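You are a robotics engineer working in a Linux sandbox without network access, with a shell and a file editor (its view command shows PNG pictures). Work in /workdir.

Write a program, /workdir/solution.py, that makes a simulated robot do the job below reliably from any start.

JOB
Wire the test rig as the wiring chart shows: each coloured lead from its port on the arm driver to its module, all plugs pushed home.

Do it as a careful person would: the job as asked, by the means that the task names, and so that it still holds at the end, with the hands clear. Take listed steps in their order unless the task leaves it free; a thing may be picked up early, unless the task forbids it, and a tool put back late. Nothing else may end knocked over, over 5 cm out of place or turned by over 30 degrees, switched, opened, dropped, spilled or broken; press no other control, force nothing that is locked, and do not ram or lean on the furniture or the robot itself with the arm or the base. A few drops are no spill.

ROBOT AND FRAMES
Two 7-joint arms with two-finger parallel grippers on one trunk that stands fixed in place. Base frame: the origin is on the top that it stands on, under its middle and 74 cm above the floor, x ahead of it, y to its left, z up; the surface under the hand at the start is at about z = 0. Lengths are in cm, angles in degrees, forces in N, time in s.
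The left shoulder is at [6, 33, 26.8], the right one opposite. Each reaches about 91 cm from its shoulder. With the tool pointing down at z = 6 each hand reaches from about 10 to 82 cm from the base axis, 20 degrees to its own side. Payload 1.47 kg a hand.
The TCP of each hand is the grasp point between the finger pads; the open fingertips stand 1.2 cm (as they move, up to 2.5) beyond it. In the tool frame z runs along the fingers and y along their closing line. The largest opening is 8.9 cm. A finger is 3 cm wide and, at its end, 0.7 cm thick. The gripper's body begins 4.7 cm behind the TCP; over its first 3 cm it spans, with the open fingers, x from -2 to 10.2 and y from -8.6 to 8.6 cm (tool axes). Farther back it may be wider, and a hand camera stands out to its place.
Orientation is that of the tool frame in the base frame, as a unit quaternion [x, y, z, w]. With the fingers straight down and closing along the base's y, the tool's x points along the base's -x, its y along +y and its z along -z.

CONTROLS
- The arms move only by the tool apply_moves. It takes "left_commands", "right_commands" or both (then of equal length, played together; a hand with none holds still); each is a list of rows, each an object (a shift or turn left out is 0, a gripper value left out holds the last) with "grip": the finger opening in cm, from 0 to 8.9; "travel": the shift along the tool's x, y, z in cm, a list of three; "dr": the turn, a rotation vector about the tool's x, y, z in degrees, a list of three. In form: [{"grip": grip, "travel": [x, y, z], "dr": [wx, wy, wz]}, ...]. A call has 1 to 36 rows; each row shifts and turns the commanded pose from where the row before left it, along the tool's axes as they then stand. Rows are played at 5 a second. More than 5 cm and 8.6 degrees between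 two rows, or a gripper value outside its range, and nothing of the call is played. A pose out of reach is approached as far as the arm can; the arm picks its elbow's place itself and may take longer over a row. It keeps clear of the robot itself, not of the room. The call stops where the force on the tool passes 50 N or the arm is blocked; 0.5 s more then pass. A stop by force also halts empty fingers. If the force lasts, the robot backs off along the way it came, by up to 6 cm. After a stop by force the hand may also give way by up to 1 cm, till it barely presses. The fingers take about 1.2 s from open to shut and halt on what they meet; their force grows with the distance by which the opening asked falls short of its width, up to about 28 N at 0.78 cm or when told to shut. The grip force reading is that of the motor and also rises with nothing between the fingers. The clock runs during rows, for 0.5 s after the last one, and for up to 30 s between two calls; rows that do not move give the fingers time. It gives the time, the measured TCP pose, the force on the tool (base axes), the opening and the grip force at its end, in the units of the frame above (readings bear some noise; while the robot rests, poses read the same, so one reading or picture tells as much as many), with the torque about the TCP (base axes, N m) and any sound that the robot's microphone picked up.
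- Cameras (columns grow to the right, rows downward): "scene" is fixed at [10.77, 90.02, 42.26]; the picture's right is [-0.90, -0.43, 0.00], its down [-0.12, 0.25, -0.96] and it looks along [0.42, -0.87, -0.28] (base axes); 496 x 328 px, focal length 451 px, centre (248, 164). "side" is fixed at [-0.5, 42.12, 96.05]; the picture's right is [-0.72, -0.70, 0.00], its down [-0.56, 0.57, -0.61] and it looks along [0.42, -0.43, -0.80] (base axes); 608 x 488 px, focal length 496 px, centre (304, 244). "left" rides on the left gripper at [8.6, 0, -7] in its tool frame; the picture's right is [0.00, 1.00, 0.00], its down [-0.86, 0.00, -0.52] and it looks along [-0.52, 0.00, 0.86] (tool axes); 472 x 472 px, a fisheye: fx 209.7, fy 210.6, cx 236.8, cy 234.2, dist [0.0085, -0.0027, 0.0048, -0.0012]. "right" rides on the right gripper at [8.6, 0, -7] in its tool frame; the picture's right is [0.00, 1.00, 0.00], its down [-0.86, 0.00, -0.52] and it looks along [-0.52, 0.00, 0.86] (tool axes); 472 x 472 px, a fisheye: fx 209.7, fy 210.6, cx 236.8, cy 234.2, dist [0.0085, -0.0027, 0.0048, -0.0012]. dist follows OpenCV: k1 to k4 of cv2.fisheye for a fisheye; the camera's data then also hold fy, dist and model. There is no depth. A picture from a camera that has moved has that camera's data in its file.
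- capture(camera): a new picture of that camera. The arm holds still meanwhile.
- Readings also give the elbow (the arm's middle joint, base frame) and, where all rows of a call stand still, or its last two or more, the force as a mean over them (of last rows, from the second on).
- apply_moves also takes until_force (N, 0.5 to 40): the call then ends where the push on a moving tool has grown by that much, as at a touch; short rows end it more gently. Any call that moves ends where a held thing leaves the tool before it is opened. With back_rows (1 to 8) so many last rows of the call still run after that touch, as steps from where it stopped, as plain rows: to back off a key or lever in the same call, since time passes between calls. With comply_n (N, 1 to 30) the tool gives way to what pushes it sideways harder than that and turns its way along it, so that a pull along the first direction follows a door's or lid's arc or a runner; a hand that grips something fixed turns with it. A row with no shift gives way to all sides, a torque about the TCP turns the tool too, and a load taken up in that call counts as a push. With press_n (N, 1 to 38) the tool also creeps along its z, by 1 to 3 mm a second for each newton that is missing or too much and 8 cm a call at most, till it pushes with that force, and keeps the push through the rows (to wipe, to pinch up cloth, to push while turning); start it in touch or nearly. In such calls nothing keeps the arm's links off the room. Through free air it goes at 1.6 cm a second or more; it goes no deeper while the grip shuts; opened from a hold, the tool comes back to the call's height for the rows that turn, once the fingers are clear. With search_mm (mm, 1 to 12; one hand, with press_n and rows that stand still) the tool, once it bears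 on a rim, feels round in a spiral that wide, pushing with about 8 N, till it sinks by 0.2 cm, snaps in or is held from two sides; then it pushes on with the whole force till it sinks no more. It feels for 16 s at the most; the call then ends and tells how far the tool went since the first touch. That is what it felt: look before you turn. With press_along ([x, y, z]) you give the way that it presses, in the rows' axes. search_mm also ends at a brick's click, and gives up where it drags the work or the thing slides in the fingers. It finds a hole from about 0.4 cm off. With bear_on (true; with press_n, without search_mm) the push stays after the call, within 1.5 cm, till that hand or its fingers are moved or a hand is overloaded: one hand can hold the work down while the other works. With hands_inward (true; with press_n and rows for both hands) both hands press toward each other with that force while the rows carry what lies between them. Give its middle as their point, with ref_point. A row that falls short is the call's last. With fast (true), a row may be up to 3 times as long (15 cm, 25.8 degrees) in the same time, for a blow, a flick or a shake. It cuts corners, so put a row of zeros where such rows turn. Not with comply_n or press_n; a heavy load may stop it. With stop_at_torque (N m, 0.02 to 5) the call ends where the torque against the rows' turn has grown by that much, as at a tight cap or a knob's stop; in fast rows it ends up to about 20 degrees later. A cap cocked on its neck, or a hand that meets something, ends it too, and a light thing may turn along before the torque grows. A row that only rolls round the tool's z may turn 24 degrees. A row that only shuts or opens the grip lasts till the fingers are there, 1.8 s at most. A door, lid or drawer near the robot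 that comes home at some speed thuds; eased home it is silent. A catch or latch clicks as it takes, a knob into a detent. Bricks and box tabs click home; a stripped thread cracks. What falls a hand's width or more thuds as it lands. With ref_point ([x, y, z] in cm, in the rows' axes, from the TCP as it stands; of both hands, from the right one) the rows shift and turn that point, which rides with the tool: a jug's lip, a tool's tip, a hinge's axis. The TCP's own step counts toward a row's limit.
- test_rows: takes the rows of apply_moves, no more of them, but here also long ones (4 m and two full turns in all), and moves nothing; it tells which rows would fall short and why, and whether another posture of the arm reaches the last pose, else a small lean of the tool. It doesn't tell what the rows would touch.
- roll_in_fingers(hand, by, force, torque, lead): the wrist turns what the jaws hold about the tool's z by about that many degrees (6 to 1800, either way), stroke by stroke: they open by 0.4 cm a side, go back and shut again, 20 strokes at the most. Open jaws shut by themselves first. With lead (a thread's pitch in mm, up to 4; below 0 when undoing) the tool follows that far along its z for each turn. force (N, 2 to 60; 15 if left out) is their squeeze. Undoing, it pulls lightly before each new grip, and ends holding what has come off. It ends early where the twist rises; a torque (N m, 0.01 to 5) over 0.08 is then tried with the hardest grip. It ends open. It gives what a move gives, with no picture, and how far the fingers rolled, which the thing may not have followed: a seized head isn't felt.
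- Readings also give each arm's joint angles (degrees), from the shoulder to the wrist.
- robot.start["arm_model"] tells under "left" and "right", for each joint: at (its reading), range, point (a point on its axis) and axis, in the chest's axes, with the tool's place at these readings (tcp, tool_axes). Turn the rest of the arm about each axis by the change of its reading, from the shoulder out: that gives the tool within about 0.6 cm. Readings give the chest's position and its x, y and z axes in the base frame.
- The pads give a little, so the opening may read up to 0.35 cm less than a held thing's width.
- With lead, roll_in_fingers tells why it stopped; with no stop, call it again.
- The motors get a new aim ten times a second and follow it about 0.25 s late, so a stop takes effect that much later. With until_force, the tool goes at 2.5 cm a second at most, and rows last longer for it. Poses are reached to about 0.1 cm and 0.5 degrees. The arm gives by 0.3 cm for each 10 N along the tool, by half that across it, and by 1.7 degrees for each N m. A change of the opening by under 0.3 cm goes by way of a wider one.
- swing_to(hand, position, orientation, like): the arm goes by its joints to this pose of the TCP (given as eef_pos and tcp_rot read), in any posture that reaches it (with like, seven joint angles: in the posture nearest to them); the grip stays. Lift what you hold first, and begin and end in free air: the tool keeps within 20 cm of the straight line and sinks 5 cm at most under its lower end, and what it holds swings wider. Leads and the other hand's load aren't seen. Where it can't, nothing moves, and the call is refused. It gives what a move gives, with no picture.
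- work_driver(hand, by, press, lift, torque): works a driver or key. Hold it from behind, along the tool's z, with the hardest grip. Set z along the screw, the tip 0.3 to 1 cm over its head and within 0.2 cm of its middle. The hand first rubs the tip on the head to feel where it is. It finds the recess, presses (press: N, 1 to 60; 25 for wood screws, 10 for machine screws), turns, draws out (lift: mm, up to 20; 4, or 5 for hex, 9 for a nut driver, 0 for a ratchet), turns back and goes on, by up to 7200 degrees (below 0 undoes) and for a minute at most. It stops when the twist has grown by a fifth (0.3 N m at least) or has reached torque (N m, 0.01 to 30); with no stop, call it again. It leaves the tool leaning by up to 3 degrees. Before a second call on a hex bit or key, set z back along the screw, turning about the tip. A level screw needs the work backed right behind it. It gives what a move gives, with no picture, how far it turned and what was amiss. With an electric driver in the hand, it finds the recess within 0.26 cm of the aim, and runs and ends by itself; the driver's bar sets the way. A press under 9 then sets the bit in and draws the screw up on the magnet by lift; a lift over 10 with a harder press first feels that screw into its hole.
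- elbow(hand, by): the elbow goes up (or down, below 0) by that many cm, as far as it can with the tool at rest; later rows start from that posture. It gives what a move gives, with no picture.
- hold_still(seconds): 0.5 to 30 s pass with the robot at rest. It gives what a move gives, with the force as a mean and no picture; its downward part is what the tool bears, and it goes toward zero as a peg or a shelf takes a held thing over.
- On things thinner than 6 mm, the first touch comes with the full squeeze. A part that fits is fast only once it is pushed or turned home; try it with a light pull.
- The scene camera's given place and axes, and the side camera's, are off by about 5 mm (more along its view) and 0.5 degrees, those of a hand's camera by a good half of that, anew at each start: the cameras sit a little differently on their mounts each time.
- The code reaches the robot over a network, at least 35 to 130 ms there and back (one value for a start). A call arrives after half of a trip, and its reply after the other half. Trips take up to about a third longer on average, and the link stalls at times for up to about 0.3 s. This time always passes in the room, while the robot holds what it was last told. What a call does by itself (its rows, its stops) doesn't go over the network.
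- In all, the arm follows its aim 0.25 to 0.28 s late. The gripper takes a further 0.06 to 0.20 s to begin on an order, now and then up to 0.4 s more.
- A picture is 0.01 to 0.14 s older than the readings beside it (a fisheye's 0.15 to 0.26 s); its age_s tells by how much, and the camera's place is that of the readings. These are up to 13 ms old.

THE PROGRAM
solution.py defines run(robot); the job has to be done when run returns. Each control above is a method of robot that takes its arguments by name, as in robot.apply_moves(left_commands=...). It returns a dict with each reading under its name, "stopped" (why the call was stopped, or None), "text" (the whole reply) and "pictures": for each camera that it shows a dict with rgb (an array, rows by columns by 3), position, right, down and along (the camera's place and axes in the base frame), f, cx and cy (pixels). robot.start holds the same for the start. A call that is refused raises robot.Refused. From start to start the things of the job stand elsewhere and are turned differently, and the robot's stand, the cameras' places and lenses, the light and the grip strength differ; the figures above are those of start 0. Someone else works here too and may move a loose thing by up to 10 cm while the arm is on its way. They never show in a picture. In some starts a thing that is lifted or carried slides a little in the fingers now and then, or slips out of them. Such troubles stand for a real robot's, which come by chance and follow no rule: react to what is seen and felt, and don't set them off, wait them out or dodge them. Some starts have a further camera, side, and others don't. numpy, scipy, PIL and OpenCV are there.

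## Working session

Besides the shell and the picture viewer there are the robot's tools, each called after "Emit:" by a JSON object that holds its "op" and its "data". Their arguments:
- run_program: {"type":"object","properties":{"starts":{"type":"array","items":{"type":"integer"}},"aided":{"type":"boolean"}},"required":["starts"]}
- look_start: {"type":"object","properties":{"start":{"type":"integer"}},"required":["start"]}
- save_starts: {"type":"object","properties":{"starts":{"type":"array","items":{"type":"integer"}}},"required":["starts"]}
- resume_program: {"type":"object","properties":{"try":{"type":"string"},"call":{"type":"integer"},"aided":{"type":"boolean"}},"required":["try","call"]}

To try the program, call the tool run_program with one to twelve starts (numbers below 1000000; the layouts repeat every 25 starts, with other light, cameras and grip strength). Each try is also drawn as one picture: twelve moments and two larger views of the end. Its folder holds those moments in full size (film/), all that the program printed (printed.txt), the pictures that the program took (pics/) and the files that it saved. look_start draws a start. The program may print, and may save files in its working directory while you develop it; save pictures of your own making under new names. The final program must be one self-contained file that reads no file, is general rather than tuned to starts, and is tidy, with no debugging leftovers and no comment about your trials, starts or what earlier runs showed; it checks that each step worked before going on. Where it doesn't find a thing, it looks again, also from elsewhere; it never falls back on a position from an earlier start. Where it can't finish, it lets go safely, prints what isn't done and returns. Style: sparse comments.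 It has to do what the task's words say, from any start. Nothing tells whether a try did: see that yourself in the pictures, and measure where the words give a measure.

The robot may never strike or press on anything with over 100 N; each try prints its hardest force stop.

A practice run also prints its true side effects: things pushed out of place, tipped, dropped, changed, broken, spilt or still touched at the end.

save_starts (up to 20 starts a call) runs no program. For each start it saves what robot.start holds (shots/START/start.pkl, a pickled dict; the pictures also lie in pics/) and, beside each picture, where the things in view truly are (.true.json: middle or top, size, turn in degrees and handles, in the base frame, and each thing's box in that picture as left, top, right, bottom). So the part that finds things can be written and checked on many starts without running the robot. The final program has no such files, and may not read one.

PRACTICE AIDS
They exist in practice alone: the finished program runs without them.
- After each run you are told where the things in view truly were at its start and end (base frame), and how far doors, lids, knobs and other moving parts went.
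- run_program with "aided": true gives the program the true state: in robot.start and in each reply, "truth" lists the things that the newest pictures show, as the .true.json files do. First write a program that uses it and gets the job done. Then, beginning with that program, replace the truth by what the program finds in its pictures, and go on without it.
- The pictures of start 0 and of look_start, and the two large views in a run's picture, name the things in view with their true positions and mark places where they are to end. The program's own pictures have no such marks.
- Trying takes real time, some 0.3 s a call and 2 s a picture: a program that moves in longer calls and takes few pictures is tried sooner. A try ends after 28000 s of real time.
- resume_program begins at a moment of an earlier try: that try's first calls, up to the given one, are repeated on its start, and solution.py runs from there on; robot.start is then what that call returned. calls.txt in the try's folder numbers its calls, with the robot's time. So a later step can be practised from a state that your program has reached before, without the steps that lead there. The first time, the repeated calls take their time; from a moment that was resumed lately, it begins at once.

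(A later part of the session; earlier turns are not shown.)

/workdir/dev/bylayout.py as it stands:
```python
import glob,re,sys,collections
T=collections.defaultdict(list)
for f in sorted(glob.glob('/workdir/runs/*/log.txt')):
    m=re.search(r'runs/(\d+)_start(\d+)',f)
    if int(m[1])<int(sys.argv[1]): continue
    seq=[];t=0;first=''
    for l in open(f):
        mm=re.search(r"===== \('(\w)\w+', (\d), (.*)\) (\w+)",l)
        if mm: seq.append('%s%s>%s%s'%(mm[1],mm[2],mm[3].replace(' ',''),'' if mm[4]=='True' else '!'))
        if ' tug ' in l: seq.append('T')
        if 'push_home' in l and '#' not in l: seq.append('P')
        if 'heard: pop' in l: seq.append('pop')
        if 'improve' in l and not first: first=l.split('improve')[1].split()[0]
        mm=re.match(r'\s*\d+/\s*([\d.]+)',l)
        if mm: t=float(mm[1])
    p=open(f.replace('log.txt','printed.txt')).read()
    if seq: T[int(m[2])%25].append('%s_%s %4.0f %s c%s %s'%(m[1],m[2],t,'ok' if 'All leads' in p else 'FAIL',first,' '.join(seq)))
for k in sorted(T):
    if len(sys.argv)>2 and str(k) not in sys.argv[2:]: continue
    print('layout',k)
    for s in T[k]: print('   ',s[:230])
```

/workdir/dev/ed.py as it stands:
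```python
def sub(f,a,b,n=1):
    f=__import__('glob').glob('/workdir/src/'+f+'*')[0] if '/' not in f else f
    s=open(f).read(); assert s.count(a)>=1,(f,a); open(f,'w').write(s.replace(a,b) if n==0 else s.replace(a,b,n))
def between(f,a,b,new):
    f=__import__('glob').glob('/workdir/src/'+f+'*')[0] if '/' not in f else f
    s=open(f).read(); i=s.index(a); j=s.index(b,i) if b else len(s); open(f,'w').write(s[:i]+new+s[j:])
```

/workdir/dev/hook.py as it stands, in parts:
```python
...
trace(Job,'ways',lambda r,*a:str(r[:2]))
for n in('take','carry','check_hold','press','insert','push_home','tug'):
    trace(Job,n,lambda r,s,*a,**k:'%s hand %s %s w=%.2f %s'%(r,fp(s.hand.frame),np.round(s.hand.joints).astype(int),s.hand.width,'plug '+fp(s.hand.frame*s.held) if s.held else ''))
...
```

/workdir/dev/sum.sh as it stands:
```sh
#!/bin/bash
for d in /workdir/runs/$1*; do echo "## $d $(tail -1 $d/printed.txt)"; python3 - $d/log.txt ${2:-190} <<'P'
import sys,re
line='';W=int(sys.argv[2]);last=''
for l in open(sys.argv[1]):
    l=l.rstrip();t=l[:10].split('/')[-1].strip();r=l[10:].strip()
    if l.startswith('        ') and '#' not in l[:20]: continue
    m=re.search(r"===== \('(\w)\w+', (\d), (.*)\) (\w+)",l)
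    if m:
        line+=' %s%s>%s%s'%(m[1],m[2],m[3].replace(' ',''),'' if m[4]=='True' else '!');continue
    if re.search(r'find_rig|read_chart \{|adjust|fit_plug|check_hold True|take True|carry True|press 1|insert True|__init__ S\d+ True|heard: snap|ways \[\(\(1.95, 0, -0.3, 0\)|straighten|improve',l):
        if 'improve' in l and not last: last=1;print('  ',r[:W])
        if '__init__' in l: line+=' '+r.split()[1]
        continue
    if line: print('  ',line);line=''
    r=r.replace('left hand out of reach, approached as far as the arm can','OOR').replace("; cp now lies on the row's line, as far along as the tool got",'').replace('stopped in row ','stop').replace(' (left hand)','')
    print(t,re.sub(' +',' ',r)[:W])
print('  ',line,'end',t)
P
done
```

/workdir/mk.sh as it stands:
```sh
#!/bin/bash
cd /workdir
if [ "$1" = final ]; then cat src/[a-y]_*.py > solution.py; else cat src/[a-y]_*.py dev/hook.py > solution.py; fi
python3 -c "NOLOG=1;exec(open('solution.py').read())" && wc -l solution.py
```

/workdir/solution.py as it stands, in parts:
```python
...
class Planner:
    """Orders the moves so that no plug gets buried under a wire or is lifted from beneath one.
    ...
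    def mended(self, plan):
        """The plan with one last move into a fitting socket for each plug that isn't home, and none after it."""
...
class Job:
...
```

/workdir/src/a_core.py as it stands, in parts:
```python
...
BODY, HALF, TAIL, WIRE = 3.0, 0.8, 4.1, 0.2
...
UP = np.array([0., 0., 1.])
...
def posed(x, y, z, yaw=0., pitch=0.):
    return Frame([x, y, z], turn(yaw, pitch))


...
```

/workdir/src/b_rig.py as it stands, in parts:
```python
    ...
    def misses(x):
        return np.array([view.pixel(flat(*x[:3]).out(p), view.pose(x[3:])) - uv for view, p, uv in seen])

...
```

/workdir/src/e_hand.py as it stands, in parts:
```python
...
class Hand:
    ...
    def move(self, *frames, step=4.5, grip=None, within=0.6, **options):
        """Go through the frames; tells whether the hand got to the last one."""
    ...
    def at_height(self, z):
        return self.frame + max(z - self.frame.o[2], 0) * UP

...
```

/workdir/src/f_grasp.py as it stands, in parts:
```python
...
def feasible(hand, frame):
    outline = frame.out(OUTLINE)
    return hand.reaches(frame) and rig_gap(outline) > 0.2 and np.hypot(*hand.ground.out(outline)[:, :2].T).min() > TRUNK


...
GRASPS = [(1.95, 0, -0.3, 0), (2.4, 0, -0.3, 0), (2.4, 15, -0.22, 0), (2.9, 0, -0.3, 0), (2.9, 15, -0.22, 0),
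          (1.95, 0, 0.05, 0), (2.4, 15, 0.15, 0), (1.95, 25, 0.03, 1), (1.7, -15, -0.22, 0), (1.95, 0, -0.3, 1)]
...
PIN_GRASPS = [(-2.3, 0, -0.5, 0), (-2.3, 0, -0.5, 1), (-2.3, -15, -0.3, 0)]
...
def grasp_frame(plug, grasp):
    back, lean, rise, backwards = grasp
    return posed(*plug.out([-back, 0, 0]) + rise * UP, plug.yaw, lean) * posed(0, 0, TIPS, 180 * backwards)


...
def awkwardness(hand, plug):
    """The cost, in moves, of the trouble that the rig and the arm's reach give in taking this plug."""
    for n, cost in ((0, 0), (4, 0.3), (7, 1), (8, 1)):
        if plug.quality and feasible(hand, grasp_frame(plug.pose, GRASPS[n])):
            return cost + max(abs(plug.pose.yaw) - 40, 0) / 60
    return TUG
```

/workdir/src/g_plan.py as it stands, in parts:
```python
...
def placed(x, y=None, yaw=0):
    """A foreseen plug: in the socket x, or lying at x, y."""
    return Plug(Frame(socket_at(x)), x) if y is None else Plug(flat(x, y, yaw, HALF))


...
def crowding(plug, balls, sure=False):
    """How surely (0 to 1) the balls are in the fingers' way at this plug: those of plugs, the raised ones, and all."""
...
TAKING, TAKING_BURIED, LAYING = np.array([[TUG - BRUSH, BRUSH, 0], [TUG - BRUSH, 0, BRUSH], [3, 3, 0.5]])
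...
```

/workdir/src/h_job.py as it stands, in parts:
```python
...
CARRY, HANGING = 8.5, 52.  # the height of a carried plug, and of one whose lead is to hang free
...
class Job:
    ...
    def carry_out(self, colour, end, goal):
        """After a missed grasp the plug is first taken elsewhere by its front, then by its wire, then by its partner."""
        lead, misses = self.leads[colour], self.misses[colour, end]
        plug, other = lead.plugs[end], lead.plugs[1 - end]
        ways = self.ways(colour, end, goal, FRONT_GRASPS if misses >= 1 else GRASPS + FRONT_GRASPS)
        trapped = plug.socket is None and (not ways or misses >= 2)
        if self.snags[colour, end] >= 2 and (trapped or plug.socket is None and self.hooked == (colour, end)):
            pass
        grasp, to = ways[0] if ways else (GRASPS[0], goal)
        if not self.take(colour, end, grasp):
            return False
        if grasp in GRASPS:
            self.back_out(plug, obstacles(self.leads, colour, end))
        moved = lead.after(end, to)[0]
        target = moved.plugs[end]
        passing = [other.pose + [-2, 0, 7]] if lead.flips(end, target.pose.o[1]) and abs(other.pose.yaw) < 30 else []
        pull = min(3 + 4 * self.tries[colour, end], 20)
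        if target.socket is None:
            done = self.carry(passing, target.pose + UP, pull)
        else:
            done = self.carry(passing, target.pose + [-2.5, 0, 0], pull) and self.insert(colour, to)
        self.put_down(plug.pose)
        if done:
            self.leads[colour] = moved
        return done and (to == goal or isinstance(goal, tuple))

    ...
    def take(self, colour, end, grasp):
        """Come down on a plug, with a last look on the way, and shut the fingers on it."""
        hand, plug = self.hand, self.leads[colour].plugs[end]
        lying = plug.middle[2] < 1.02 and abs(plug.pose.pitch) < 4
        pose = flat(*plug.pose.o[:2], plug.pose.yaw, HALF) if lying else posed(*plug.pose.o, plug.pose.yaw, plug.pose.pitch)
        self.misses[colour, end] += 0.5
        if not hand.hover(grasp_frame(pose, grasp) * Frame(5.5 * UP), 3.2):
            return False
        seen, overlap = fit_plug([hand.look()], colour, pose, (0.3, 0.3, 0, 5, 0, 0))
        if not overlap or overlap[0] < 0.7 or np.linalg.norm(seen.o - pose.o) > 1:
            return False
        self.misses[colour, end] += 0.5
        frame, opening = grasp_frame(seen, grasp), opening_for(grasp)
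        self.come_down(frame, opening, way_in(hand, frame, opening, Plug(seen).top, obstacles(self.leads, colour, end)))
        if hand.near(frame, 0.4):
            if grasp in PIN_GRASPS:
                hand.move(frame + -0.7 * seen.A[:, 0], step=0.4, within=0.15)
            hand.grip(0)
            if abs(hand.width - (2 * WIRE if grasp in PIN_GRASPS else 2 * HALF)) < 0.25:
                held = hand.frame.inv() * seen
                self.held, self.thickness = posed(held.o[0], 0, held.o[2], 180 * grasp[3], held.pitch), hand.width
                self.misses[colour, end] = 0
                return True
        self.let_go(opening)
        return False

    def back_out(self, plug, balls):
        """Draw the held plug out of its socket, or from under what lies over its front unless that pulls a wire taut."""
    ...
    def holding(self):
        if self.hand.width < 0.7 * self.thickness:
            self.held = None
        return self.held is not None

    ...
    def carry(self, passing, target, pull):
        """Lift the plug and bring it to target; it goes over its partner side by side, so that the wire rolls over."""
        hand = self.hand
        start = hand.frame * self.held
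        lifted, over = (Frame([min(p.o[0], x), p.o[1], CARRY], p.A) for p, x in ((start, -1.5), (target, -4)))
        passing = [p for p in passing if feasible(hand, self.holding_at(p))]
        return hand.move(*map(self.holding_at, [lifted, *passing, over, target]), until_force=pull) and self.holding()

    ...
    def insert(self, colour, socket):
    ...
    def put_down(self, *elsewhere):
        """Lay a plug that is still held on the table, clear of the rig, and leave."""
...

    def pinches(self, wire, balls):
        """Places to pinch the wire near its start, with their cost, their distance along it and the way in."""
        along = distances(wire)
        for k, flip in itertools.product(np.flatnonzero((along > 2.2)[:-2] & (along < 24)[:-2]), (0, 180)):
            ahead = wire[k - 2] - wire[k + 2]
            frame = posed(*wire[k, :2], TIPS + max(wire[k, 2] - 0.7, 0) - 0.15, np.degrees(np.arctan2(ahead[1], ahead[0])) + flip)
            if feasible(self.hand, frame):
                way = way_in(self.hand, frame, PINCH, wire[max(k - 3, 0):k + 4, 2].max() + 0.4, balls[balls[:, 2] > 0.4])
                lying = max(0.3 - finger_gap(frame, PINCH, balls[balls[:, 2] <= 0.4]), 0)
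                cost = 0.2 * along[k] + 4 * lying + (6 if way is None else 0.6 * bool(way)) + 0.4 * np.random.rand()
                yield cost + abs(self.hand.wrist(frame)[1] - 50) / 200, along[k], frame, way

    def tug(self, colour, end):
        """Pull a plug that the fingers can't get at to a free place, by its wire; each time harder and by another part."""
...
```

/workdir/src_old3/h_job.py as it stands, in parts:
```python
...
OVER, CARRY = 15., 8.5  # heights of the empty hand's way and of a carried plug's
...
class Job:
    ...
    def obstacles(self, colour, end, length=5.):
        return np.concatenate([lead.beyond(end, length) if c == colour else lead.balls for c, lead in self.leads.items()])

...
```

```bash
cd /workdir && python3 - <<'P'
import sys;sys.path.insert(0,'dev')
from ed import *
between('h','''        if self.snags[colour, end] >= 2 and''','''        grasp, to = ways[0]''','''        self.snags[colour, end] += trapped
        if trapped or self.snags[colour, end] >= 3:
            self.free(colour, end)
            return False
''')
sub('h','''"""After a missed grasp the plug is first taken elsewhere by its front, then by its wire, then by its partner."""''','''"""After a missed grasp the plug is first taken elsewhere by its front, and then counts as trapped."""''')
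between('h','''        pull = min(3 + 4''','''        self.put_down(plug.pose)''','''        done = self.carry(passing, target.pose + (UP if target.socket is None else [-2.5, 0, 0]),
                          min(3 + 4 * self.tries[colour, end], 12))
        self.snags[colour, end] += 1.5 * (not done and self.holding())
        done = done and (target.socket is None or self.insert(colour, to))
''')
sub('h','''if abs(hand.width - (2 * WIRE if grasp in PIN_GRASPS else 2 * HALF)) < 0.25:''','''if (0.15 < hand.width < 0.65) if grasp in PIN_GRASPS else (-0.25 < hand.width - 2 * HALF < 0.14):''')
sub('h','''    def pinches(self, wire, balls):''','''    def free(self, colour, end):
        """Tug at a trapped plug; one that stays trapped, or whose wire holds it back, is drawn out by its partner."""
        self.misses[colour, end] = 0
        if self.snags[colour, end] < 3:
            self.tug(colour, end)
        else:
            self.snags[colour, end] = 0 if self.draw_out(colour, 1 - end) else 1

    def draw_out(self, colour, end):
        """Lift the whole lead clear of the others by this plug, and lay it down on top of them."""
        hand, plugs, balls = self.hand, self.leads[colour].plugs, obstacles(self.leads, colour, end)

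        def path(x, y, aside):
            """The held plug's way, for the hanging one to land at x, y with the held one beside it."""
            return [posed(x + 7, y, HANGING), posed(x + 7, y, HANGING - 10), posed(x - 2, y + aside / 3, HANGING / 2),
                    posed(x, y + aside, CARRY), posed(x, y + aside, HALF + 1)]

        def trouble(x, y, aside):
            laid = sum(awkwardness(hand, p) + crowding(p, balls) @ LAYING for p in (placed(x, y), placed(x, y + aside)))
            beyond = sum(not feasible(hand, grasp_frame(pose, GRASPS[0])) for pose in path(x, y, aside))
            return laid + 9 * beyond + abs(y - plugs[1 - end].middle[1]) / 10 + 0.5 * np.random.rand()

        x, y, aside = min(itertools.product((-10, -15), range(-18, 19, 3), (-9, 9)), key=lambda place: trouble(*place))
        ways = self.ways(colour, end, (x, y + aside), GRASPS)
        if not ways or not self.take(colour, end, ways[0][0]):
            return False
        self.back_out(plugs[end], balls)
        done = hand.move(hand.at_height(OVER), *map(self.holding_at, path(x, y, aside)), until_force=6)
        self.put_down(plugs[end].pose)
        return done

    def pinches(self, wire, balls):''')
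P
sed -i "s/for n in('take','carry','check_hold','press','insert','push_home','tug'):/for n in('take','carry','check_hold','press','insert','push_home','tug','draw_out'):/" dev/hook.py
sed -i "s/        if ' tug ' in l: seq.append('T')/        if ' tug ' in l: seq.append('T')\n        if ' draw_out ' in l: seq.append('D' if 'draw_out True' in l else 'D!')/" dev/bylayout.py
./mk.sh; diff src_old8/h_job.py src/h_job.py; sed -n 20,60p src/a_core.py
```

```text
1545 solution.py
9c9
< CARRY = 8.5  # the height of a carried plug
---
> CARRY, HANGING = 8.5, 52.  # the height of a carried plug, and of one whose lead is to hang free
88c88
<         self.tries, self.misses, self.tugs = Counter(), Counter(), defaultdict(list)  # for each plug
---
>         self.tries, self.misses, self.snags, self.tugs = Counter(), Counter(), Counter(), defaultdict(list)  # by plug
136c136
<         """After a missed grasp the plug is first taken elsewhere by its front, then by its wire."""
---
>         """After a missed grasp the plug is first taken elsewhere by its front, and then counts as trapped."""
140,142c140,143
<         if plug.socket is None and (not ways or misses >= 2):
<             self.tug(colour, end)
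<             self.misses[colour, end] = 0
---
>         trapped = plug.socket is None and (not ways or misses >= 2)
>         self.snags[colour, end] += trapped
>         if trapped or self.snags[colour, end] >= 3:
>             self.free(colour, end)
152,156c153,156
<         pull = min(3 + 4 * self.tries[colour, end], 20)
<         if target.socket is None:
<             done = self.carry(passing, target.pose + UP, pull)
<         else:
<             done = self.carry(passing, target.pose + [-2.5, 0, 0], pull) and self.insert(colour, to)
---
>         done = self.carry(passing, target.pose + (UP if target.socket is None else [-2.5, 0, 0]),
>                           min(3 + 4 * self.tries[colour, end], 12))
>         self.snags[colour, end] += 1.5 * (not done and self.holding())
>         done = done and (target.socket is None or self.insert(colour, to))
214c214
<             if abs(hand.width - (2 * WIRE if grasp in PIN_GRASPS else 2 * HALF)) < 0.25:
---
>             if (0.15 < hand.width < 0.65) if grasp in PIN_GRASPS else (-0.25 < hand.width - 2 * HALF < 0.14):
267a268
>             hand.bend_wrist()
318a320,350
> 
>     def free(self, colour, end):
>         """Tug at a trapped plug; one that stays trapped, or whose wire holds it back, is drawn out by its partner."""
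>         self.misses[colour, end] = 0
>         if self.snags[colour, end] < 3:
>             self.tug(colour, end)
>         else:
>             self.snags[colour, end] = 0 if self.draw_out(colour, 1 - end) else 1
> 
>     def draw_out(self, colour, end):
>         """Lift the whole lead clear of the others by this plug, and lay it down on top of them."""
>         hand, plugs, balls = self.hand, self.leads[colour].plugs, obstacles(self.leads, colour, end)
> 
>         def path(x, y, aside):
>             """The held plug's way, for the hanging one to land at x, y with the held one beside it."""
>             return [posed(x + 7, y, HANGING), posed(x + 7, y, HANGING - 10), posed(x - 2, y + aside / 3, HANGING / 2),
>                     posed(x, y + aside, CARRY), posed(x, y + aside, HALF + 1)]
> 
>         def trouble(x, y, aside):
>             laid = sum(awkwardness(hand, p) + crowding(p, balls) @ LAYING for p in (placed(x, y), placed(x, y + aside)))
>             beyond = sum(not feasible(hand, grasp_frame(pose, GRASPS[0])) for pose in path(x, y, aside))
>             return laid + 9 * beyond + abs(y - plugs[1 - end].middle[1]) / 10 + 0.5 * np.random.rand()
> 
>         x, y, aside = min(itertools.product((-10, -15), range(-18, 19, 3), (-9, 9)), key=lambda place: trouble(*place))
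>         ways = self.ways(colour, end, (x, y + aside), GRASPS)
>         if not ways or not self.take(colour, end, ways[0][0]):
>             return False
>         self.back_out(plugs[end], balls)
>         done = hand.move(hand.at_height(OVER), *map(self.holding_at, path(x, y, aside)), until_force=6)
>         self.put_down(plugs[end].pose)
>         return done
BODY, HALF, TAIL, WIRE = 3.0, 0.8, 4.1, 0.2
LENGTH, KNOTS = 38., 61  # the wire between the plugs, and how many points stand for it
HUES = {'red': 0, 'yellow': 50, 'green': 140, 'blue': 220}
UP = np.array([0., 0., 1.])


def wrap(a):
    return (a + 180) % 360 - 180


def turn(yaw, pitch=0., roll=0.):
    """Heading, nose-up pitch and roll as a matrix."""
    y, p, r = np.radians([yaw, -pitch, roll])
    cy, sy, cp, sp, cr, sr = np.cos(y), np.sin(y), np.cos(p), np.sin(p), np.cos(r), np.sin(r)
    return np.array([[cy * cp, cy * sp * sr - sy * cr, cy * sp * cr + sy * sr],
                     [sy * cp, sy * sp * sr + cy * cr, sy * sp * cr - cy * sr],
                     [-sp, cp * sr, cp * cr]])


class Frame:
    def __init__(self, origin=(0, 0, 0), axes=np.eye(3)):
        self.o, self.A = np.array(origin, float), np.array(axes, float)

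    def out(self, p):
        return np.asarray(p, float) @ self.A.T + self.o

    def into(self, p):
        return (np.asarray(p, float) - self.o) @ self.A

    def __mul__(self, other):
        return Frame(self.out(other.o), self.A @ other.A)

    def __add__(self, shift):
        return Frame(self.o + shift, self.A)

    def inv(self):
        return Frame(self.into([0, 0, 0]), self.A.T)

    @property
    def yaw(self):
        return np.degrees(np.arctan2(self.A[1, 0], self.A[0, 0]))
```

Emit:
{"op": "resume_program", "data": {"try": "039_start487", "call": 118, "aided": true}}

```text
start 487: the program ran to its end; ended at 663 s after 231 calls; force stops 0; side effects: none; picture: runs/042_start487/film.png
truly, at the start (base frame, cm): yellow lead middle [26.7, -9.0, 0.4]; yellow plug middle [34.5, 0.4, 0.8], turned -61.0 degrees; yellow plug middle [38.5, -5.7, 0.8], turned -57.0 degrees; red lead middle [26.5, -12.6, 0.5]; red plug middle [38.9, -14.2, 0.8], turned -112.0 degrees; red plug middle [35.4, -20.5, 0.8], turned -111.0 degrees; green lead middle [23.5, 28.2, 0.4]; green plug middle [34.2, 34.1, 0.8], turned -78.0 degrees; green plug middle [35.5, 27.2, 0.8], turned -82.0 degrees; blue lead middle [27.7, 24.6, 0.3]; blue plug middle [39.6, 21.5, 0.8], turned -122.0 degrees; blue plug middle [35.6, 15.5, 0.8], turned -117.0 degrees; rubber pad middle [30.0, -30.8, 1.4], turned -90.0 degrees; thumb nut middle [21.7, -30.8, 1.5], turned -90.0 degrees; clamp plate middle [38.0, -37.0, 2.3], turned -90.0 degrees; vacuum pump middle [30.0, -37.8, 3.8], turned -90.0 degrees
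truly, at the end (base frame, cm): yellow lead middle [32.6, 5.6, 3.3]; yellow plug middle [41.0, 13.9, 4.0], turned -90.0 degrees; yellow plug middle [41.0, -8.5, 4.0], turned -90.0 degrees; red lead middle [33.8, 16.5, 3.6]; red plug middle [40.9, 31.4, 4.0], turned -87.0 degrees; red plug middle [41.0, 9.3, 4.0], turned -90.0 degrees; green lead middle [33.9, -2.1, 4.4]; green plug middle [40.9, -17.4, 4.0], turned -93.0 degrees; green plug middle [40.9, 4.8, 4.0], turned -91.0 degrees; blue lead middle [31.5, 13.1, 2.8]; blue plug middle [40.9, 22.5, 4.0], turned -90.0 degrees; blue plug middle [40.9, 0.2, 4.0], turned -92.0 degrees; relay middle [30.0, -44.0, 2.4], turned -90.0 degrees; vacuum pump middle [30.0, -37.8, 3.8], turned -90.0 degrees; clamp plate middle [38.0, -37.0, 2.3], turned -90.0 degrees; large parts board middle [29.5, -37.0, 1.0], turned -90.0 degrees
All leads are plugged in as the chart shows.
```

```bash
cd /workdir && dev/sum.sh 042 200; cat > dev/stress.py <<'P'

_imp=Planner.improve;BAD=[0]
def bad(self,plan,rounds):
    BAD[0]+=1
    if BAD[0]>5: return _imp(self,plan if BAD[0]>6 else [],rounds if BAD[0]>6 else 3)
    moves=self.mended([])
    order={'yellow':0,'blue':0,'red':1,'green':1}
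    moves=[m for m in moves if self.awkward(self.leads[m[0]].plugs[m[1]])<4] or moves
    moves.sort(key=lambda m:order[m[0]]+1.5*np.random.rand()+3*self.tries[m[:2]]+9*(self.leads[m[0]].plugs[m[1]].socket is not None))
    return moves
Planner.improve=bad
_free=Job.free
def free(self,colour,end):
    if EARLY and not self.tugs[colour,end] and not hasattr(self,'d'+colour):
        setattr(self,'d'+colour,1);self.snags[colour,end]=3
    _free(self,colour,end)
Job.free=free
EARLY=True;LIMIT=2400
P
cat src/[a-y]_*.py dev/hook.py dev/stress.py > solution.py
```

```text
## /workdir/runs/042_start487 All leads are plugged in as the chart shows.
251.9 # left ['taken'] (29.50 -12.68 16.65 y38 p9.8) [ 39. 15. 30. 111. -20. 60. -64.] [0.9, 0.5, -0.4] 8.86
251.9 # right ['taken'] (35.96 -46.14 32.11 y-30 p-0.2) [ 25. -39. -35. 128. -21. 85. -152.] [0.5, 1.2, -0.3] 8.89
254.0 # right ['right hand out of reach, approached as far as the arm can: row 1'] (35.97 -46.14 32.08 y-30 p-0.2) [ 8. -33. -23. 129. -12. 82. -161.] [0.2, -0.8, 0.4] 8.89
   improve 22.5 (3.9) y0>6 y1>2 g0>4 g1>7 b1>5 b0>1 r0>3 r1>0
    S0
315.7 # left ['LOAD work/push_home/press'] (-2.28 -15.50 6.08 y-1 p-1.4) [ 32. 28. 20. 110. -12. 45. -122.] [-21.4, 9.2, 7.9] 1.62
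315.7 press 0 hand (-2.28 -15.50 6.08 y-1 p-1.4) [ 32 28 20 110 -12 45 -122] w=1.62 plug (0.07 -15.51 3.97 y-1 p-0.9)
318.6 push_home True hand (-2.07 -15.54 12.03 y-1 p-0.3) [ 30 21 22 110 -9 51 -124] w=2.38
327.8 # left ['LOAD work/push_home/press'] (-2.08 6.93 5.99 y-0 p-1.1) [ 14. 4. 15. 144. -2. 34. -150.] [-19.8, -0.8, 7.7] 1.6
327.8 press 0 hand (-2.08 6.93 5.99 y-0 p-1.1) [ 14 4 15 144 -2 34 -150] w=1.60 plug (0.16 6.94 3.89 y-0 p-0.9)
330.5 push_home True hand (-2.08 6.97 12.14 y0 p-0.2) [ 14 -5 15 142 2 43 -153] w=2.40
    g0>4 S1 g1>7 S2
449.7 ways []
459.4 # left ["stop6: FORCE"] (-10.68 7.63 2.53 y-9 p0.0) [ 13. -2. 23. 160. 2. 22. -155.] [-0.8, 0.2, 0.4] 1.45
461.5 grip -> 0.37 at (-10.67 7.63 2.52 y-9 p0.0)
470.5 tug None hand (-18.70 11.64 8.83 y3 p0.5) [ 23 -40 21 174 19 45 -151] w=1.44
    b1>5! S3 b1>5 S4 b0>1 S5
591.9 # left ['LOAD work/push_home/press'] (-2.25 2.28 6.16 y1 p-0.6) [ 36. 7. -1. 139. 0. 34. -144.] [-20.3, 6.1, 11.5] 1.61
591.9 press 0 hand (-2.25 2.28 6.16 y1 p-0.6) [ 36 7 -1 139 0 34 -144] w=1.61 plug (0.10 2.33 3.95 y1 p-0.9)
594.5 push_home True hand (-2.42 2.05 12.19 y1 p0.5) [ 35 -2 0 138 0 43 -144] w=2.37
594.5 ways [((2.4, 0, -0.3, 0), 0), ((2.4, 15, -0.22, 0), 0)]
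    r1>0 S6 end bl
```

Emit:
{"op": "run_program", "data": {"starts": [762,768,769,770,755,761,772,758,750,753,757,763], "aided": true}}

```text
start 762: the program ran to its end; ended at 510 s after 289 calls; force stops 0; side effects: none; picture: runs/043_start762/film.png
truly, at the start (base frame, cm): yellow lead middle [26.7, -9.0, 0.4]; yellow plug middle [34.5, 0.4, 0.8], turned -61.0 degrees; yellow plug middle [38.5, -5.7, 0.8], turned -57.0 degrees; red lead middle [26.5, -12.6, 0.5]; red plug middle [38.9, -14.2, 0.8], turned -112.0 degrees; red plug middle [35.4, -20.5, 0.8], turned -111.0 degrees; green lead middle [23.5, 28.2, 0.4]; green plug middle [34.2, 34.1, 0.8], turned -78.0 degrees; green plug middle [35.5, 27.2, 0.8], turned -82.0 degrees; blue lead middle [27.7, 24.6, 0.3]; blue plug middle [39.6, 21.5, 0.8], turned -122.0 degrees; blue plug middle [35.6, 15.5, 0.8], turned -117.0 degrees; folded red t-shirt middle [24.0, 53.8, 3.1], turned -89.0 degrees; folded red t-shirt middle [24.3, 54.2, 1.0], turned -91.0 degrees; rubber pad middle [30.0, -30.8, 1.4], turned -90.0 degrees; thumb nut middle [21.7, -30.8, 1.5], turned -90.0 degrees
truly, at the end (base frame, cm): yellow lead middle [32.7, 6.0, 2.3]; yellow plug middle [41.0, 13.9, 4.0], turned -90.0 degrees; yellow plug middle [40.9, -8.4, 4.0], turned -93.0 degrees; red lead middle [33.3, 16.7, 3.5]; red plug middle [41.0, 9.3, 4.0], turned -36.0 degrees; red plug middle [40.9, 31.4, 4.0], turned -88.0 degrees; green lead middle [32.2, -4.1, 4.0]; green plug middle [41.0, -17.5, 4.0], turned -90.0 degrees; green plug middle [41.0, 4.7, 4.0], turned -90.0 degrees; blue lead middle [30.7, 11.6, 1.8]; blue plug middle [41.0, 22.5, 4.0], turned -90.0 degrees; blue plug middle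 [40.9, 0.2, 4.0], turned -92.0 degrees; relay middle [30.0, -44.0, 2.4], turned -90.0 degrees; vacuum pump middle [30.0, -37.8, 3.8], turned -90.0 degrees; clamp plate middle [38.0, -37.0, 2.3], turned -90.0 degrees; large parts board middle [29.5, -37.0, 1.0], turned -90.0 degrees
All leads are plugged in as the chart shows.

start 768: the program ran to its end; ended at 1202 s after 736 calls; force stops 0; side effects: none; picture: runs/043_start768/film.png
truly, at the start (base frame, cm): yellow lead middle [14.1, -1.3, 0.4]; yellow plug middle [24.2, 5.6, 0.8], turned -68.0 degrees; yellow plug middle [25.9, -0.1, 0.8], turned -71.0 degrees; red lead middle [15.6, -5.9, 0.4]; red plug middle [27.7, -7.3, 0.8], turned -114.0 degrees; red plug middle [24.9, -13.8, 0.8], turned -113.0 degrees; green lead middle [18.3, 22.9, 0.4]; green plug middle [26.4, 31.9, 0.8], turned -59.0 degrees; green plug middle [30.3, 25.7, 0.8], turned -65.0 degrees; blue lead middle [22.3, 23.2, 0.4]; blue plug middle [34.0, 19.2, 0.8], turned -127.0 degrees; blue plug middle [29.4, 13.3, 0.8], turned -122.0 degrees; folded red t-shirt middle [19.0, 53.8, 3.1], turned -89.0 degrees; rubber pad middle [25.0, -30.8, 1.4], turned -90.0 degrees; folded red t-shirt middle [19.3, 54.2, 1.0], turned -91.0 degrees; clamp plate middle [33.0, -37.0, 2.3], turned -90.0 degrees
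truly, at the end (base frame, cm): yellow lead middle [29.8, 3.7, 4.2]; yellow plug middle [35.9, -8.4, 4.0], turned -93.0 degrees; yellow plug middle [35.8, 13.9, 4.1], turned 164.0 degrees; red lead middle [29.4, 16.7, 4.6]; red plug middle [36.0, 31.5, 4.0], turned 91.0 degrees; red plug middle [36.0, 9.3, 4.0], turned -89.0 degrees; green lead middle [30.0, -1.8, 4.1]; green plug middle [35.9, -17.3, 4.0], turned -94.0 degrees; green plug middle [35.9, 4.7, 4.0], turned -89.0 degrees; blue lead middle [25.9, 12.0, 2.2]; blue plug middle [36.0, 22.5, 4.0], turned -89.0 degrees; blue plug middle [36.0, 0.1, 4.0], turned -90.0 degrees; leaflet middle [50.9, -62.0, 15.4], turned -90.0 degrees; clamp plate middle [33.0, -37.0, 2.3], turned -90.0 degrees; relay middle [25.0, -44.0, 2.4], turned -90.0 degrees; vacuum pump middle [25.0, -37.8, 3.8], turned -90.0 degrees
All leads are plugged in as the chart shows.

start 769: the program ran to its end; ended at 632 s after 340 calls; force stops 0; side effects: none; picture: runs/043_start769/film.png
truly, at the start (base frame, cm): yellow lead middle [27.6, -3.3, 0.7]; yellow plug middle [37.1, 3.9, 0.8], turned -69.0 degrees; yellow plug middle [39.7, -2.8, 0.8], turned -69.0 degrees; red lead middle [25.0, -4.2, 0.3]; red plug middle [36.5, -8.2, 0.8], turned -126.0 degrees; red plug middle [32.2, -14.1, 0.8], turned -127.0 degrees; green lead middle [26.4, 24.0, 0.3]; green plug middle [37.1, 29.8, 0.8], turned -79.0 degrees; green plug middle [38.6, 22.7, 0.8], turned -79.0 degrees; blue lead middle [17.8, 2.9, 0.4]; blue plug middle [29.1, 7.8, 0.8], turned -83.0 degrees; blue plug middle [29.7, 0.6, 0.8], turned -84.0 degrees; folded red t-shirt middle [24.0, 53.8, 3.1], turned -89.0 degrees; rubber pad middle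 [30.0, -30.8, 1.4], turned -90.0 degrees; folded red t-shirt middle [24.3, 54.2, 1.0], turned -91.0 degrees; thumb nut middle [21.7, -30.8, 1.5], turned -90.0 degrees
truly, at the end (base frame, cm): yellow lead middle [31.2, 3.2, 2.7]; yellow plug middle [40.9, 13.9, 3.9], turned -90.0 degrees; yellow plug middle [40.9, -8.5, 4.0], turned -90.0 degrees; red lead middle [31.6, 18.5, 4.8]; red plug middle [40.9, 9.3, 4.0], turned -89.0 degrees; red plug middle [40.9, 31.4, 4.0], turned -88.0 degrees; green lead middle [34.2, -6.5, 3.0]; green plug middle [40.9, 4.6, 4.0], turned -87.0 degrees; green plug middle [41.0, -17.5, 4.0], turned -91.0 degrees; blue lead middle [33.2, 11.6, 2.9]; blue plug middle [40.9, 0.1, 3.9], turned -163.0 degrees; blue plug middle [40.9, 22.5, 4.0], turned -89.0 degrees; relay middle [30.0, -44.0, 2.4], turned -90.0 degrees; vacuum pump middle [30.0, -37.8, 3.8], turned -90.0 degrees; clamp plate middle [38.0, -37.0, 2.3], turned -90.0 degrees; large parts board middle [29.5, -37.0, 1.0], turned -90.0 degrees
All leads are plugged in as the chart shows.

start 770: the program ran to its end; ended at 506 s after 276 calls; force stops 0; side effects: none; picture: runs/043_start770/film.png
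truly, at the start (base frame, cm): yellow lead middle [24.4, 3.0, 0.3]; yellow plug middle [36.1, 6.5, 0.8], turned -90.0 degrees; yellow plug middle [36.0, -0.7, 0.8], turned -90.0 degrees; red lead middle [23.5, -16.7, 0.3]; red plug middle [33.4, -9.5, 0.8], turned -71.0 degrees; red plug middle [35.7, -16.4, 0.8], turned -71.0 degrees; green lead middle [18.9, 20.1, 0.5]; green plug middle [27.4, 28.8, 0.8], turned -64.0 degrees; green plug middle [30.9, 22.5, 0.8], turned -60.0 degrees; blue lead middle [19.5, 17.5, 0.4]; blue plug middle [31.4, 15.2, 0.8], turned -119.0 degrees; blue plug middle [28.0, 8.7, 0.8], turned -116.0 degrees; folded red t-shirt middle [24.0, 53.8, 3.1], turned -89.0 degrees; folded red t-shirt middle [24.3, 54.2, 1.0], turned -91.0 degrees; rubber pad middle [30.0, -30.8, 1.4], turned -90.0 degrees
truly, at the end (base frame, cm): yellow lead middle [30.8, 2.1, 1.7]; yellow plug middle [40.9, 13.8, 4.0], turned -87.0 degrees; yellow plug middle [40.9, -8.5, 4.0], turned -90.0 degrees; red lead middle [31.7, 20.4, 3.1]; red plug middle [41.0, 9.3, 4.0], turned -90.0 degrees; red plug middle [40.9, 31.5, 4.1], turned -90.0 degrees; green lead middle [31.6, -6.2, 3.6]; green plug middle [40.9, -17.5, 4.1], turned -90.0 degrees; green plug middle [41.0, 4.7, 4.0], turned -90.0 degrees; blue lead middle [32.7, 11.6, 2.2]; blue plug middle [40.9, 0.1, 4.1], turned -91.0 degrees; blue plug middle [40.9, 22.4, 4.0], turned -88.0 degrees; relay middle [30.0, -44.0, 2.4], turned -90.0 degrees; vacuum pump middle [30.0, -37.8, 3.8], turned -90.0 degrees; clamp plate middle [38.0, -37.0, 2.3], turned -90.0 degrees; large parts board middle [29.5, -37.0, 1.0], turned -90.0 degrees
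All leads are plugged in as the chart shows.

start 755: the program ran to its end; ended at 541 s after 300 calls; force stops 0; side effects: none; picture: runs/043_start755/film.png
truly, at the start (base frame, cm): yellow lead middle [23.9, -0.9, 0.3]; yellow plug middle [36.0, 0.3, 0.8], turned -101.0 degrees; yellow plug middle [34.6, -6.7, 0.8], turned -102.0 degrees; red lead middle [27.1, -17.2, 0.3]; red plug middle [39.0, -14.4, 0.8], turned -94.0 degrees; red plug middle [38.5, -21.6, 0.8], turned -94.0 degrees; green lead middle [19.2, 17.1, 0.3]; green plug middle [30.8, 20.9, 0.8], turned -89.0 degrees; green plug middle [30.9, 13.7, 0.8], turned -89.0 degrees; blue lead middle [26.3, 11.5, 0.4]; blue plug middle [38.0, 13.2, 0.8], turned -97.0 degrees; blue plug middle [37.1, 6.1, 0.8], turned -97.0 degrees; rubber pad middle [30.0, -30.8, 1.4], turned -90.0 degrees; clamp plate middle [38.0, -37.0, 2.3], turned -90.0 degrees; folded red t-shirt middle [24.0, 53.8, 3.1], turned -89.0 degrees
truly, at the end (base frame, cm): yellow lead middle [30.7, 2.8, 2.0]; yellow plug middle [40.9, 13.9, 4.1], turned -90.0 degrees; yellow plug middle [41.0, -8.5, 4.0], turned -90.0 degrees; red lead middle [34.9, 16.1, 4.7]; red plug middle [40.9, 9.3, 4.0], turned -89.0 degrees; red plug middle [40.9, 31.4, 4.0], turned -87.0 degrees; green lead middle [31.3, -4.4, 2.7]; green plug middle [40.9, 4.7, 4.1], turned -91.0 degrees; green plug middle [41.0, -17.5, 4.1], turned -90.0 degrees; blue lead middle [33.4, 11.9, 2.1]; blue plug middle [40.9, 0.2, 3.9], turned -92.0 degrees; blue plug middle [40.9, 22.5, 4.0], turned -88.0 degrees; relay middle [30.0, -44.0, 2.4], turned -90.0 degrees; vacuum pump middle [30.0, -37.8, 3.8], turned -90.0 degrees; clamp plate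 middle [38.0, -37.0, 2.3], turned -90.0 degrees; large parts board middle [29.5, -37.0, 1.0], turned -90.0 degrees
All leads are plugged in as the chart shows.

start 761: the program ran to its end; ended at 577 s after 310 calls; force stops 0; side effects: none; picture: runs/043_start761/film.png
truly, at the start (base frame, cm): yellow lead middle [27.6, 0.7, 0.3]; yellow plug middle [38.5, 6.2, 0.8], turned -80.0 degrees; yellow plug middle [39.7, -0.9, 0.8], turned -80.0 degrees; red lead middle [27.3, -13.8, 0.3]; red plug middle [38.3, -8.4, 0.8], turned -81.0 degrees; red plug middle [39.3, -15.6, 0.8], turned -81.0 degrees; green lead middle [27.5, 24.3, 0.3]; green plug middle [38.9, 28.9, 0.8], turned -85.0 degrees; green plug middle [39.5, 21.7, 0.8], turned -85.0 degrees; blue lead middle [22.3, 15.7, 0.3]; blue plug middle [34.3, 18.0, 0.8], turned -96.0 degrees; blue plug middle [33.5, 10.9, 0.8], turned -96.0 degrees; rubber pad middle [30.0, -30.8, 1.4], turned -90.0 degrees; folded red t-shirt middle [24.0, 53.8, 3.1], turned -89.0 degrees; thumb nut middle [21.7, -30.8, 1.5], turned -90.0 degrees; clamp plate middle [38.0, -37.0, 2.3], turned -90.0 degrees
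truly, at the end (base frame, cm): yellow lead middle [30.9, 2.8, 1.9]; yellow plug middle [40.8, 14.0, 4.0], turned -92.0 degrees; yellow plug middle [41.0, -8.5, 4.0], turned -90.0 degrees; red lead middle [31.5, 20.2, 3.5]; red plug middle [40.9, 9.3, 4.0], turned -90.0 degrees; red plug middle [41.0, 31.5, 4.0], turned -90.0 degrees; green lead middle [30.9, -5.7, 2.3]; green plug middle [41.0, -17.5, 4.0], turned -90.0 degrees; green plug middle [41.0, 4.7, 4.0], turned -37.0 degrees; blue lead middle [30.8, 11.3, 1.9]; blue plug middle [41.0, 22.5, 4.0], turned -90.0 degrees; blue plug middle [40.9, 0.1, 4.0], turned -90.0 degrees; relay middle [30.0, -44.0, 2.4], turned -90.0 degrees; vacuum pump middle [30.0, -37.8, 3.8], turned -90.0 degrees; clamp plate middle [38.0, -37.0, 2.3], turned -90.0 degrees; large parts board middle [29.5, -37.0, 1.0], turned -90.0 degrees
All leads are plugged in as the chart shows.

start 772: the program ran to its end; ended at 635 s after 347 calls; force stops 0; side effects: none; picture: runs/043_start772/film.png
truly, at the start (base frame, cm): yellow lead middle [32.2, 10.7, 0.4]; yellow plug middle [43.3, 16.2, 0.8], turned -86.0 degrees; yellow plug middle [43.8, 9.0, 0.8], turned -86.0 degrees; red lead middle [23.5, -2.1, 0.3]; red plug middle [34.1, 4.0, 0.8], turned -77.0 degrees; red plug middle [35.7, -3.0, 0.8], turned -77.0 degrees; green lead middle [23.0, 40.6, 0.3]; green plug middle [35.2, 41.3, 0.8], turned -104.0 degrees; green plug middle [33.5, 34.3, 0.8], turned -104.0 degrees; blue lead middle [24.3, 9.8, 0.3]; blue plug middle [34.4, 16.8, 0.8], turned -72.0 degrees; blue plug middle [36.5, 9.9, 0.8], turned -72.0 degrees; folded red t-shirt middle [29.0, 63.8, 3.1], turned -89.0 degrees; folded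 red t-shirt middle [29.3, 64.2, 1.0], turned -91.0 degrees; rubber pad middle [35.0, -20.8, 1.4], turned -90.0 degrees
truly, at the end (base frame, cm): yellow lead middle [37.4, 16.5, 2.5]; yellow plug middle [45.9, 23.9, 3.9], turned -90.0 degrees; yellow plug middle [45.9, 1.6, 4.0], turned -93.0 degrees; red lead middle [37.9, 30.5, 2.7]; red plug middle [46.0, 41.5, 4.0], turned 75.0 degrees; red plug middle [46.0, 19.3, 4.0], turned -91.0 degrees; green lead middle [36.8, 3.7, 3.1]; green plug middle [46.0, -7.5, 4.1], turned -90.0 degrees; green plug middle [45.9, 14.7, 4.1], turned -90.0 degrees; blue lead middle [35.8, 20.5, 2.0]; blue plug middle [45.9, 32.5, 4.1], turned -90.0 degrees; blue plug middle [46.0, 10.1, 4.0], turned -90.0 degrees; relay middle [35.0, -34.0, 2.4], turned -90.0 degrees; pump chassis middle [31.0, -52.0, 4.1], turned -90.0 degrees; leaflet middle [60.9, -52.0, 15.4], turned -90.0 degrees; thumb nut middle [26.7, -33.2, 1.5], turned -90.0 degrees
All leads are plugged in as the chart shows.

start 758: the program ran to its end; ended at 892 s after 443 calls; force stops 0; side effects: none; picture: runs/043_start758/film.png
truly, at the start (base frame, cm): yellow lead middle [25.8, 0.6, 0.3]; yellow plug middle [37.3, 4.6, 0.8], turned -88.0 degrees; yellow plug middle [37.5, -2.6, 0.8], turned -88.0 degrees; red lead middle [16.2, -9.1, 0.3]; red plug middle [28.4, -8.6, 0.8], turned -105.0 degrees; red plug middle [26.5, -15.6, 0.8], turned -105.0 degrees; green lead middle [26.1, 17.7, 0.3]; green plug middle [38.5, 20.7, 0.8], turned -89.0 degrees; green plug middle [36.8, 13.5, 0.8], turned -92.0 degrees; blue lead middle [26.2, 19.4, 0.4]; blue plug middle [36.7, 24.3, 0.8], turned -85.0 degrees; blue plug middle [38.8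, 17.4, 0.8], turned -87.0 degrees; folded red t-shirt middle [24.0, 53.8, 3.1], turned -89.0 degrees; folded red t-shirt middle [24.3, 54.2, 1.0], turned -91.0 degrees; rubber pad middle [30.0, -30.8, 1.4], turned -90.0 degrees; thumb nut middle [21.7, -30.8, 1.5], turned -90.0 degrees
truly, at the end (base frame, cm): yellow lead middle [30.9, 1.6, 1.8]; yellow plug middle [40.9, 13.8, 4.0], turned -87.0 degrees; yellow plug middle [41.0, -8.5, 4.0], turned -90.0 degrees; red lead middle [33.9, 18.0, 4.6]; red plug middle [40.9, 31.5, 4.1], turned -24.0 degrees; red plug middle [40.9, 9.3, 4.0], turned -89.0 degrees; green lead middle [34.8, -2.9, 3.5]; green plug middle [40.9, 4.8, 4.0], turned -92.0 degrees; green plug middle [41.0, -17.4, 4.0], turned -95.0 degrees; blue lead middle [30.7, 11.4, 2.0]; blue plug middle [40.9, 22.5, 4.1], turned -90.0 degrees; blue plug middle [41.0, 0.1, 4.1], turned -90.0 degrees; relay middle [30.0, -44.0, 2.4], turned -90.0 degrees; vacuum pump middle [30.0, -37.8, 3.8], turned -90.0 degrees; clamp plate middle [38.0, -37.0, 2.3], turned -90.0 degrees; large parts board middle [29.5, -37.0, 1.0], turned -90.0 degrees
All leads are plugged in as the chart shows.

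start 750: the program ran to its end; ended at 908 s after 498 calls; force stops 0; side effects: none; picture: runs/043_start750/film.png
truly, at the start (base frame, cm): yellow lead middle [27.9, 1.3, 0.3]; yellow plug middle [39.4, 6.4, 0.8], turned -91.0 degrees; yellow plug middle [39.3, -0.8, 0.8], turned -91.0 degrees; red lead middle [24.7, -13.3, 0.3]; red plug middle [36.9, -14.1, 0.8], turned -111.0 degrees; red plug middle [34.3, -20.8, 0.8], turned -111.0 degrees; green lead middle [26.2, 22.0, 0.3]; green plug middle [36.6, 28.3, 0.8], turned -76.0 degrees; green plug middle [38.3, 21.3, 0.8], turned -76.0 degrees; blue lead middle [20.3, 9.7, 0.3]; blue plug middle [31.9, 13.6, 0.8], turned -88.0 degrees; blue plug middle [32.1, 6.4, 0.8], turned -88.0 degrees; folded red t-shirt middle [24.0, 53.8, 3.1], turned -89.0 degrees; rubber pad middle [30.0, -30.8, 1.4], turned -90.0 degrees; folded red t-shirt middle [24.3, 54.2, 1.0], turned -91.0 degrees; thumb nut middle [21.7, -30.8, 1.5], turned -90.0 degrees
truly, at the end (base frame, cm): yellow lead middle [30.8, 2.0, 1.8]; yellow plug middle [40.8, 13.9, 4.0], turned -89.0 degrees; yellow plug middle [40.9, -8.5, 4.0], turned -91.0 degrees; red lead middle [31.9, 20.4, 4.4]; red plug middle [40.9, 9.3, 4.0], turned -90.0 degrees; red plug middle [40.9, 31.5, 4.0], turned -90.0 degrees; green lead middle [31.3, -6.0, 3.3]; green plug middle [41.0, -17.5, 4.1], turned -91.0 degrees; green plug middle [40.9, 4.7, 4.0], turned -90.0 degrees; blue lead middle [30.9, 11.7, 2.4]; blue plug middle [40.9, 0.1, 4.0], turned 77.0 degrees; blue plug middle [40.9, 22.5, 3.9], turned 90.0 degrees; relay middle [30.0, -44.0, 2.4], turned -90.0 degrees; vacuum pump middle [30.0, -37.8, 3.8], turned -90.0 degrees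; clamp plate middle [38.0, -37.0, 2.3], turned -90.0 degrees; large parts board middle [29.5, -37.0, 1.0], turned -90.0 degrees
All leads are plugged in as the chart shows.

start 753: the program ran to its end; ended at 670 s after 395 calls; force stops 0; side effects: none; picture: runs/043_start753/film.png
truly, at the start (base frame, cm): yellow lead middle [30.2, 8.1, 0.3]; yellow plug middle [42.4, 8.9, 0.8], turned -103.0 degrees; yellow plug middle [40.7, 1.9, 0.8], turned -103.0 degrees; red lead middle [29.3, -5.5, 0.3]; red plug middle [41.2, -2.9, 0.8], turned -95.0 degrees; red plug middle [40.6, -10.1, 0.8], turned -95.0 degrees; green lead middle [23.3, 30.2, 0.3]; green plug middle [34.3, 35.5, 0.8], turned -81.0 degrees; green plug middle [35.4, 28.4, 0.8], turned -81.0 degrees; blue lead middle [33.0, 25.5, 0.3]; blue plug middle [45.1, 29.6, 0.8], turned -116.0 degrees; blue plug middle [42.0, 23.1, 0.8], turned -116.0 degrees; rubber pad middle [35.0, -25.8, 1.4], turned -90.0 degrees; thumb nut middle [26.7, -25.8, 1.5], turned -90.0 degrees; vacuum pump middle [35.0, -32.8, 3.8], turned -90.0 degrees
truly, at the end (base frame, cm): yellow lead middle [36.0, 8.9, 1.8]; yellow plug middle [45.9, 18.9, 4.0], turned -89.0 degrees; yellow plug middle [45.9, -3.4, 4.0], turned -92.0 degrees; red lead middle [38.8, 22.2, 4.0]; red plug middle [45.9, 36.5, 4.1], turned 8.0 degrees; red plug middle [45.9, 14.3, 4.0], turned -90.0 degrees; green lead middle [37.3, 2.2, 2.6]; green plug middle [45.9, 9.8, 4.1], turned -92.0 degrees; green plug middle [45.9, -12.4, 4.0], turned -92.0 degrees; blue lead middle [36.7, 16.5, 1.9]; blue plug middle [45.9, 5.1, 4.0], turned -91.0 degrees; blue plug middle [45.9, 27.4, 4.0], turned 94.0 degrees; relay middle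 [35.0, -39.0, 2.4], turned -90.0 degrees; vacuum pump middle [35.0, -32.8, 3.8], turned -90.0 degrees; thumb nut middle [26.7, -38.2, 1.5], turned -90.0 degrees; pump chassis middle [31.0, -57.0, 4.1], turned -90.0 degrees
All leads are plugged in as the chart shows.

start 757: the program ran to its end; ended at 792 s after 442 calls; force stops 0; side effects: none; picture: runs/043_start757/film.png
truly, at the start (base frame, cm): yellow lead middle [31.1, 9.6, 0.3]; yellow plug middle [43.0, 6.8, 0.8], turned -121.0 degrees; yellow plug middle [39.4, 0.6, 0.8], turned -121.0 degrees; red lead middle [33.5, -15.6, 0.3]; red plug middle [44.6, -10.6, 0.8], turned -83.0 degrees; red plug middle [45.5, -17.7, 0.8], turned -83.0 degrees; green lead middle [27.6, 41.9, 0.3]; green plug middle [39.3, 38.6, 0.8], turned -123.0 degrees; green plug middle [35.4, 32.6, 0.8], turned -123.0 degrees; blue lead middle [33.0, 21.8, 0.3]; blue plug middle [45.2, 20.7, 0.8], turned -112.0 degrees; blue plug middle [42.6, 14.0, 0.8], turned -112.0 degrees; rubber pad middle [35.0, -25.8, 1.4], turned -90.0 degrees; thumb nut middle [26.7, -25.8, 1.5], turned -90.0 degrees; clamp plate middle [43.0, -32.0, 2.3], turned -90.0 degrees; vacuum pump middle [35.0, -32.8, 3.8], turned -90.0 degrees
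truly, at the end (base frame, cm): yellow lead middle [35.8, 8.1, 2.3]; yellow plug middle [45.9, 18.9, 4.1], turned -90.0 degrees; yellow plug middle [45.9, -3.5, 4.1], turned -90.0 degrees; red lead middle [39.0, 21.6, 3.0]; red plug middle [45.9, 36.4, 4.0], turned 94.0 degrees; red plug middle [45.9, 14.3, 4.0], turned -90.0 degrees; green lead middle [38.4, 2.9, 2.5]; green plug middle [45.9, 9.7, 4.1], turned -90.0 degrees; green plug middle [46.0, -12.4, 4.0], turned -93.0 degrees; blue lead middle [36.8, 17.1, 2.0]; blue plug middle [45.9, 27.4, 4.0], turned -87.0 degrees; blue plug middle [45.8, 5.1, 4.0], turned -90.0 degrees; relay middle [35.0, -39.0, 2.4], turned -90.0 degrees; vacuum pump middle [35.0, -32.8, 3.8], turned -90.0 degrees; thumb nut middle [26.7, -38.2, 1.5], turned -90.0 degrees; pump chassis middle [31.0, -57.0, 4.1], turned -90.0 degrees
All leads are plugged in as the chart shows.

start 763: the program ran to its end; ended at 728 s after 411 calls; force stops 0; side effects: none; picture: runs/043_start763/film.png
truly, at the start (base frame, cm): yellow lead middle [20.1, -3.1, 0.3]; yellow plug middle [29.6, 4.3, 0.8], turned -66.0 degrees; yellow plug middle [32.5, -2.3, 0.8], turned -66.0 degrees; red lead middle [16.9, -16.9, 0.3]; red plug middle [24.0, -6.9, 0.8], turned -53.0 degrees; red plug middle [28.4, -12.7, 0.8], turned -53.0 degrees; green lead middle [10.0, 15.2, 0.4]; green plug middle [20.0, 21.7, 0.8], turned -78.0 degrees; green plug middle [22.5, 14.8, 0.8], turned -74.0 degrees; blue lead middle [19.0, 15.3, 0.3]; blue plug middle [31.0, 17.0, 0.8], turned -98.0 degrees; blue plug middle [30.1, 9.9, 0.8], turned -99.0 degrees; rubber pad middle [25.0, -30.8, 1.4], turned -90.0 degrees; clamp plate middle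 [33.0, -37.0, 2.3], turned -90.0 degrees
truly, at the end (base frame, cm): yellow lead middle [25.8, 3.4, 2.2]; yellow plug middle [35.9, 13.9, 4.1], turned -90.0 degrees; yellow plug middle [35.9, -8.5, 4.1], turned -90.0 degrees; red lead middle [26.6, 20.1, 3.4]; red plug middle [36.0, 9.3, 4.0], turned -90.0 degrees; red plug middle [36.0, 31.5, 4.0], turned -90.0 degrees; green lead middle [25.7, -6.5, 2.1]; green plug middle [35.9, 4.7, 4.0], turned -89.0 degrees; green plug middle [36.0, -17.5, 4.0], turned -91.0 degrees; blue lead middle [25.7, 11.6, 1.7]; blue plug middle [35.9, 22.4, 4.0], turned -87.0 degrees; blue plug middle [35.9, 0.2, 4.0], turned -92.0 degrees; leaflet middle [50.9, -62.0, 15.4], turned -90.0 degrees; clamp plate middle [33.0, -37.0, 2.3], turned -90.0 degrees; relay middle [25.0, -44.0, 2.4], turned -90.0 degrees; vacuum pump middle [25.0, -37.8, 3.8], turned -90.0 degrees
All leads are plugged in as the chart shows.
```

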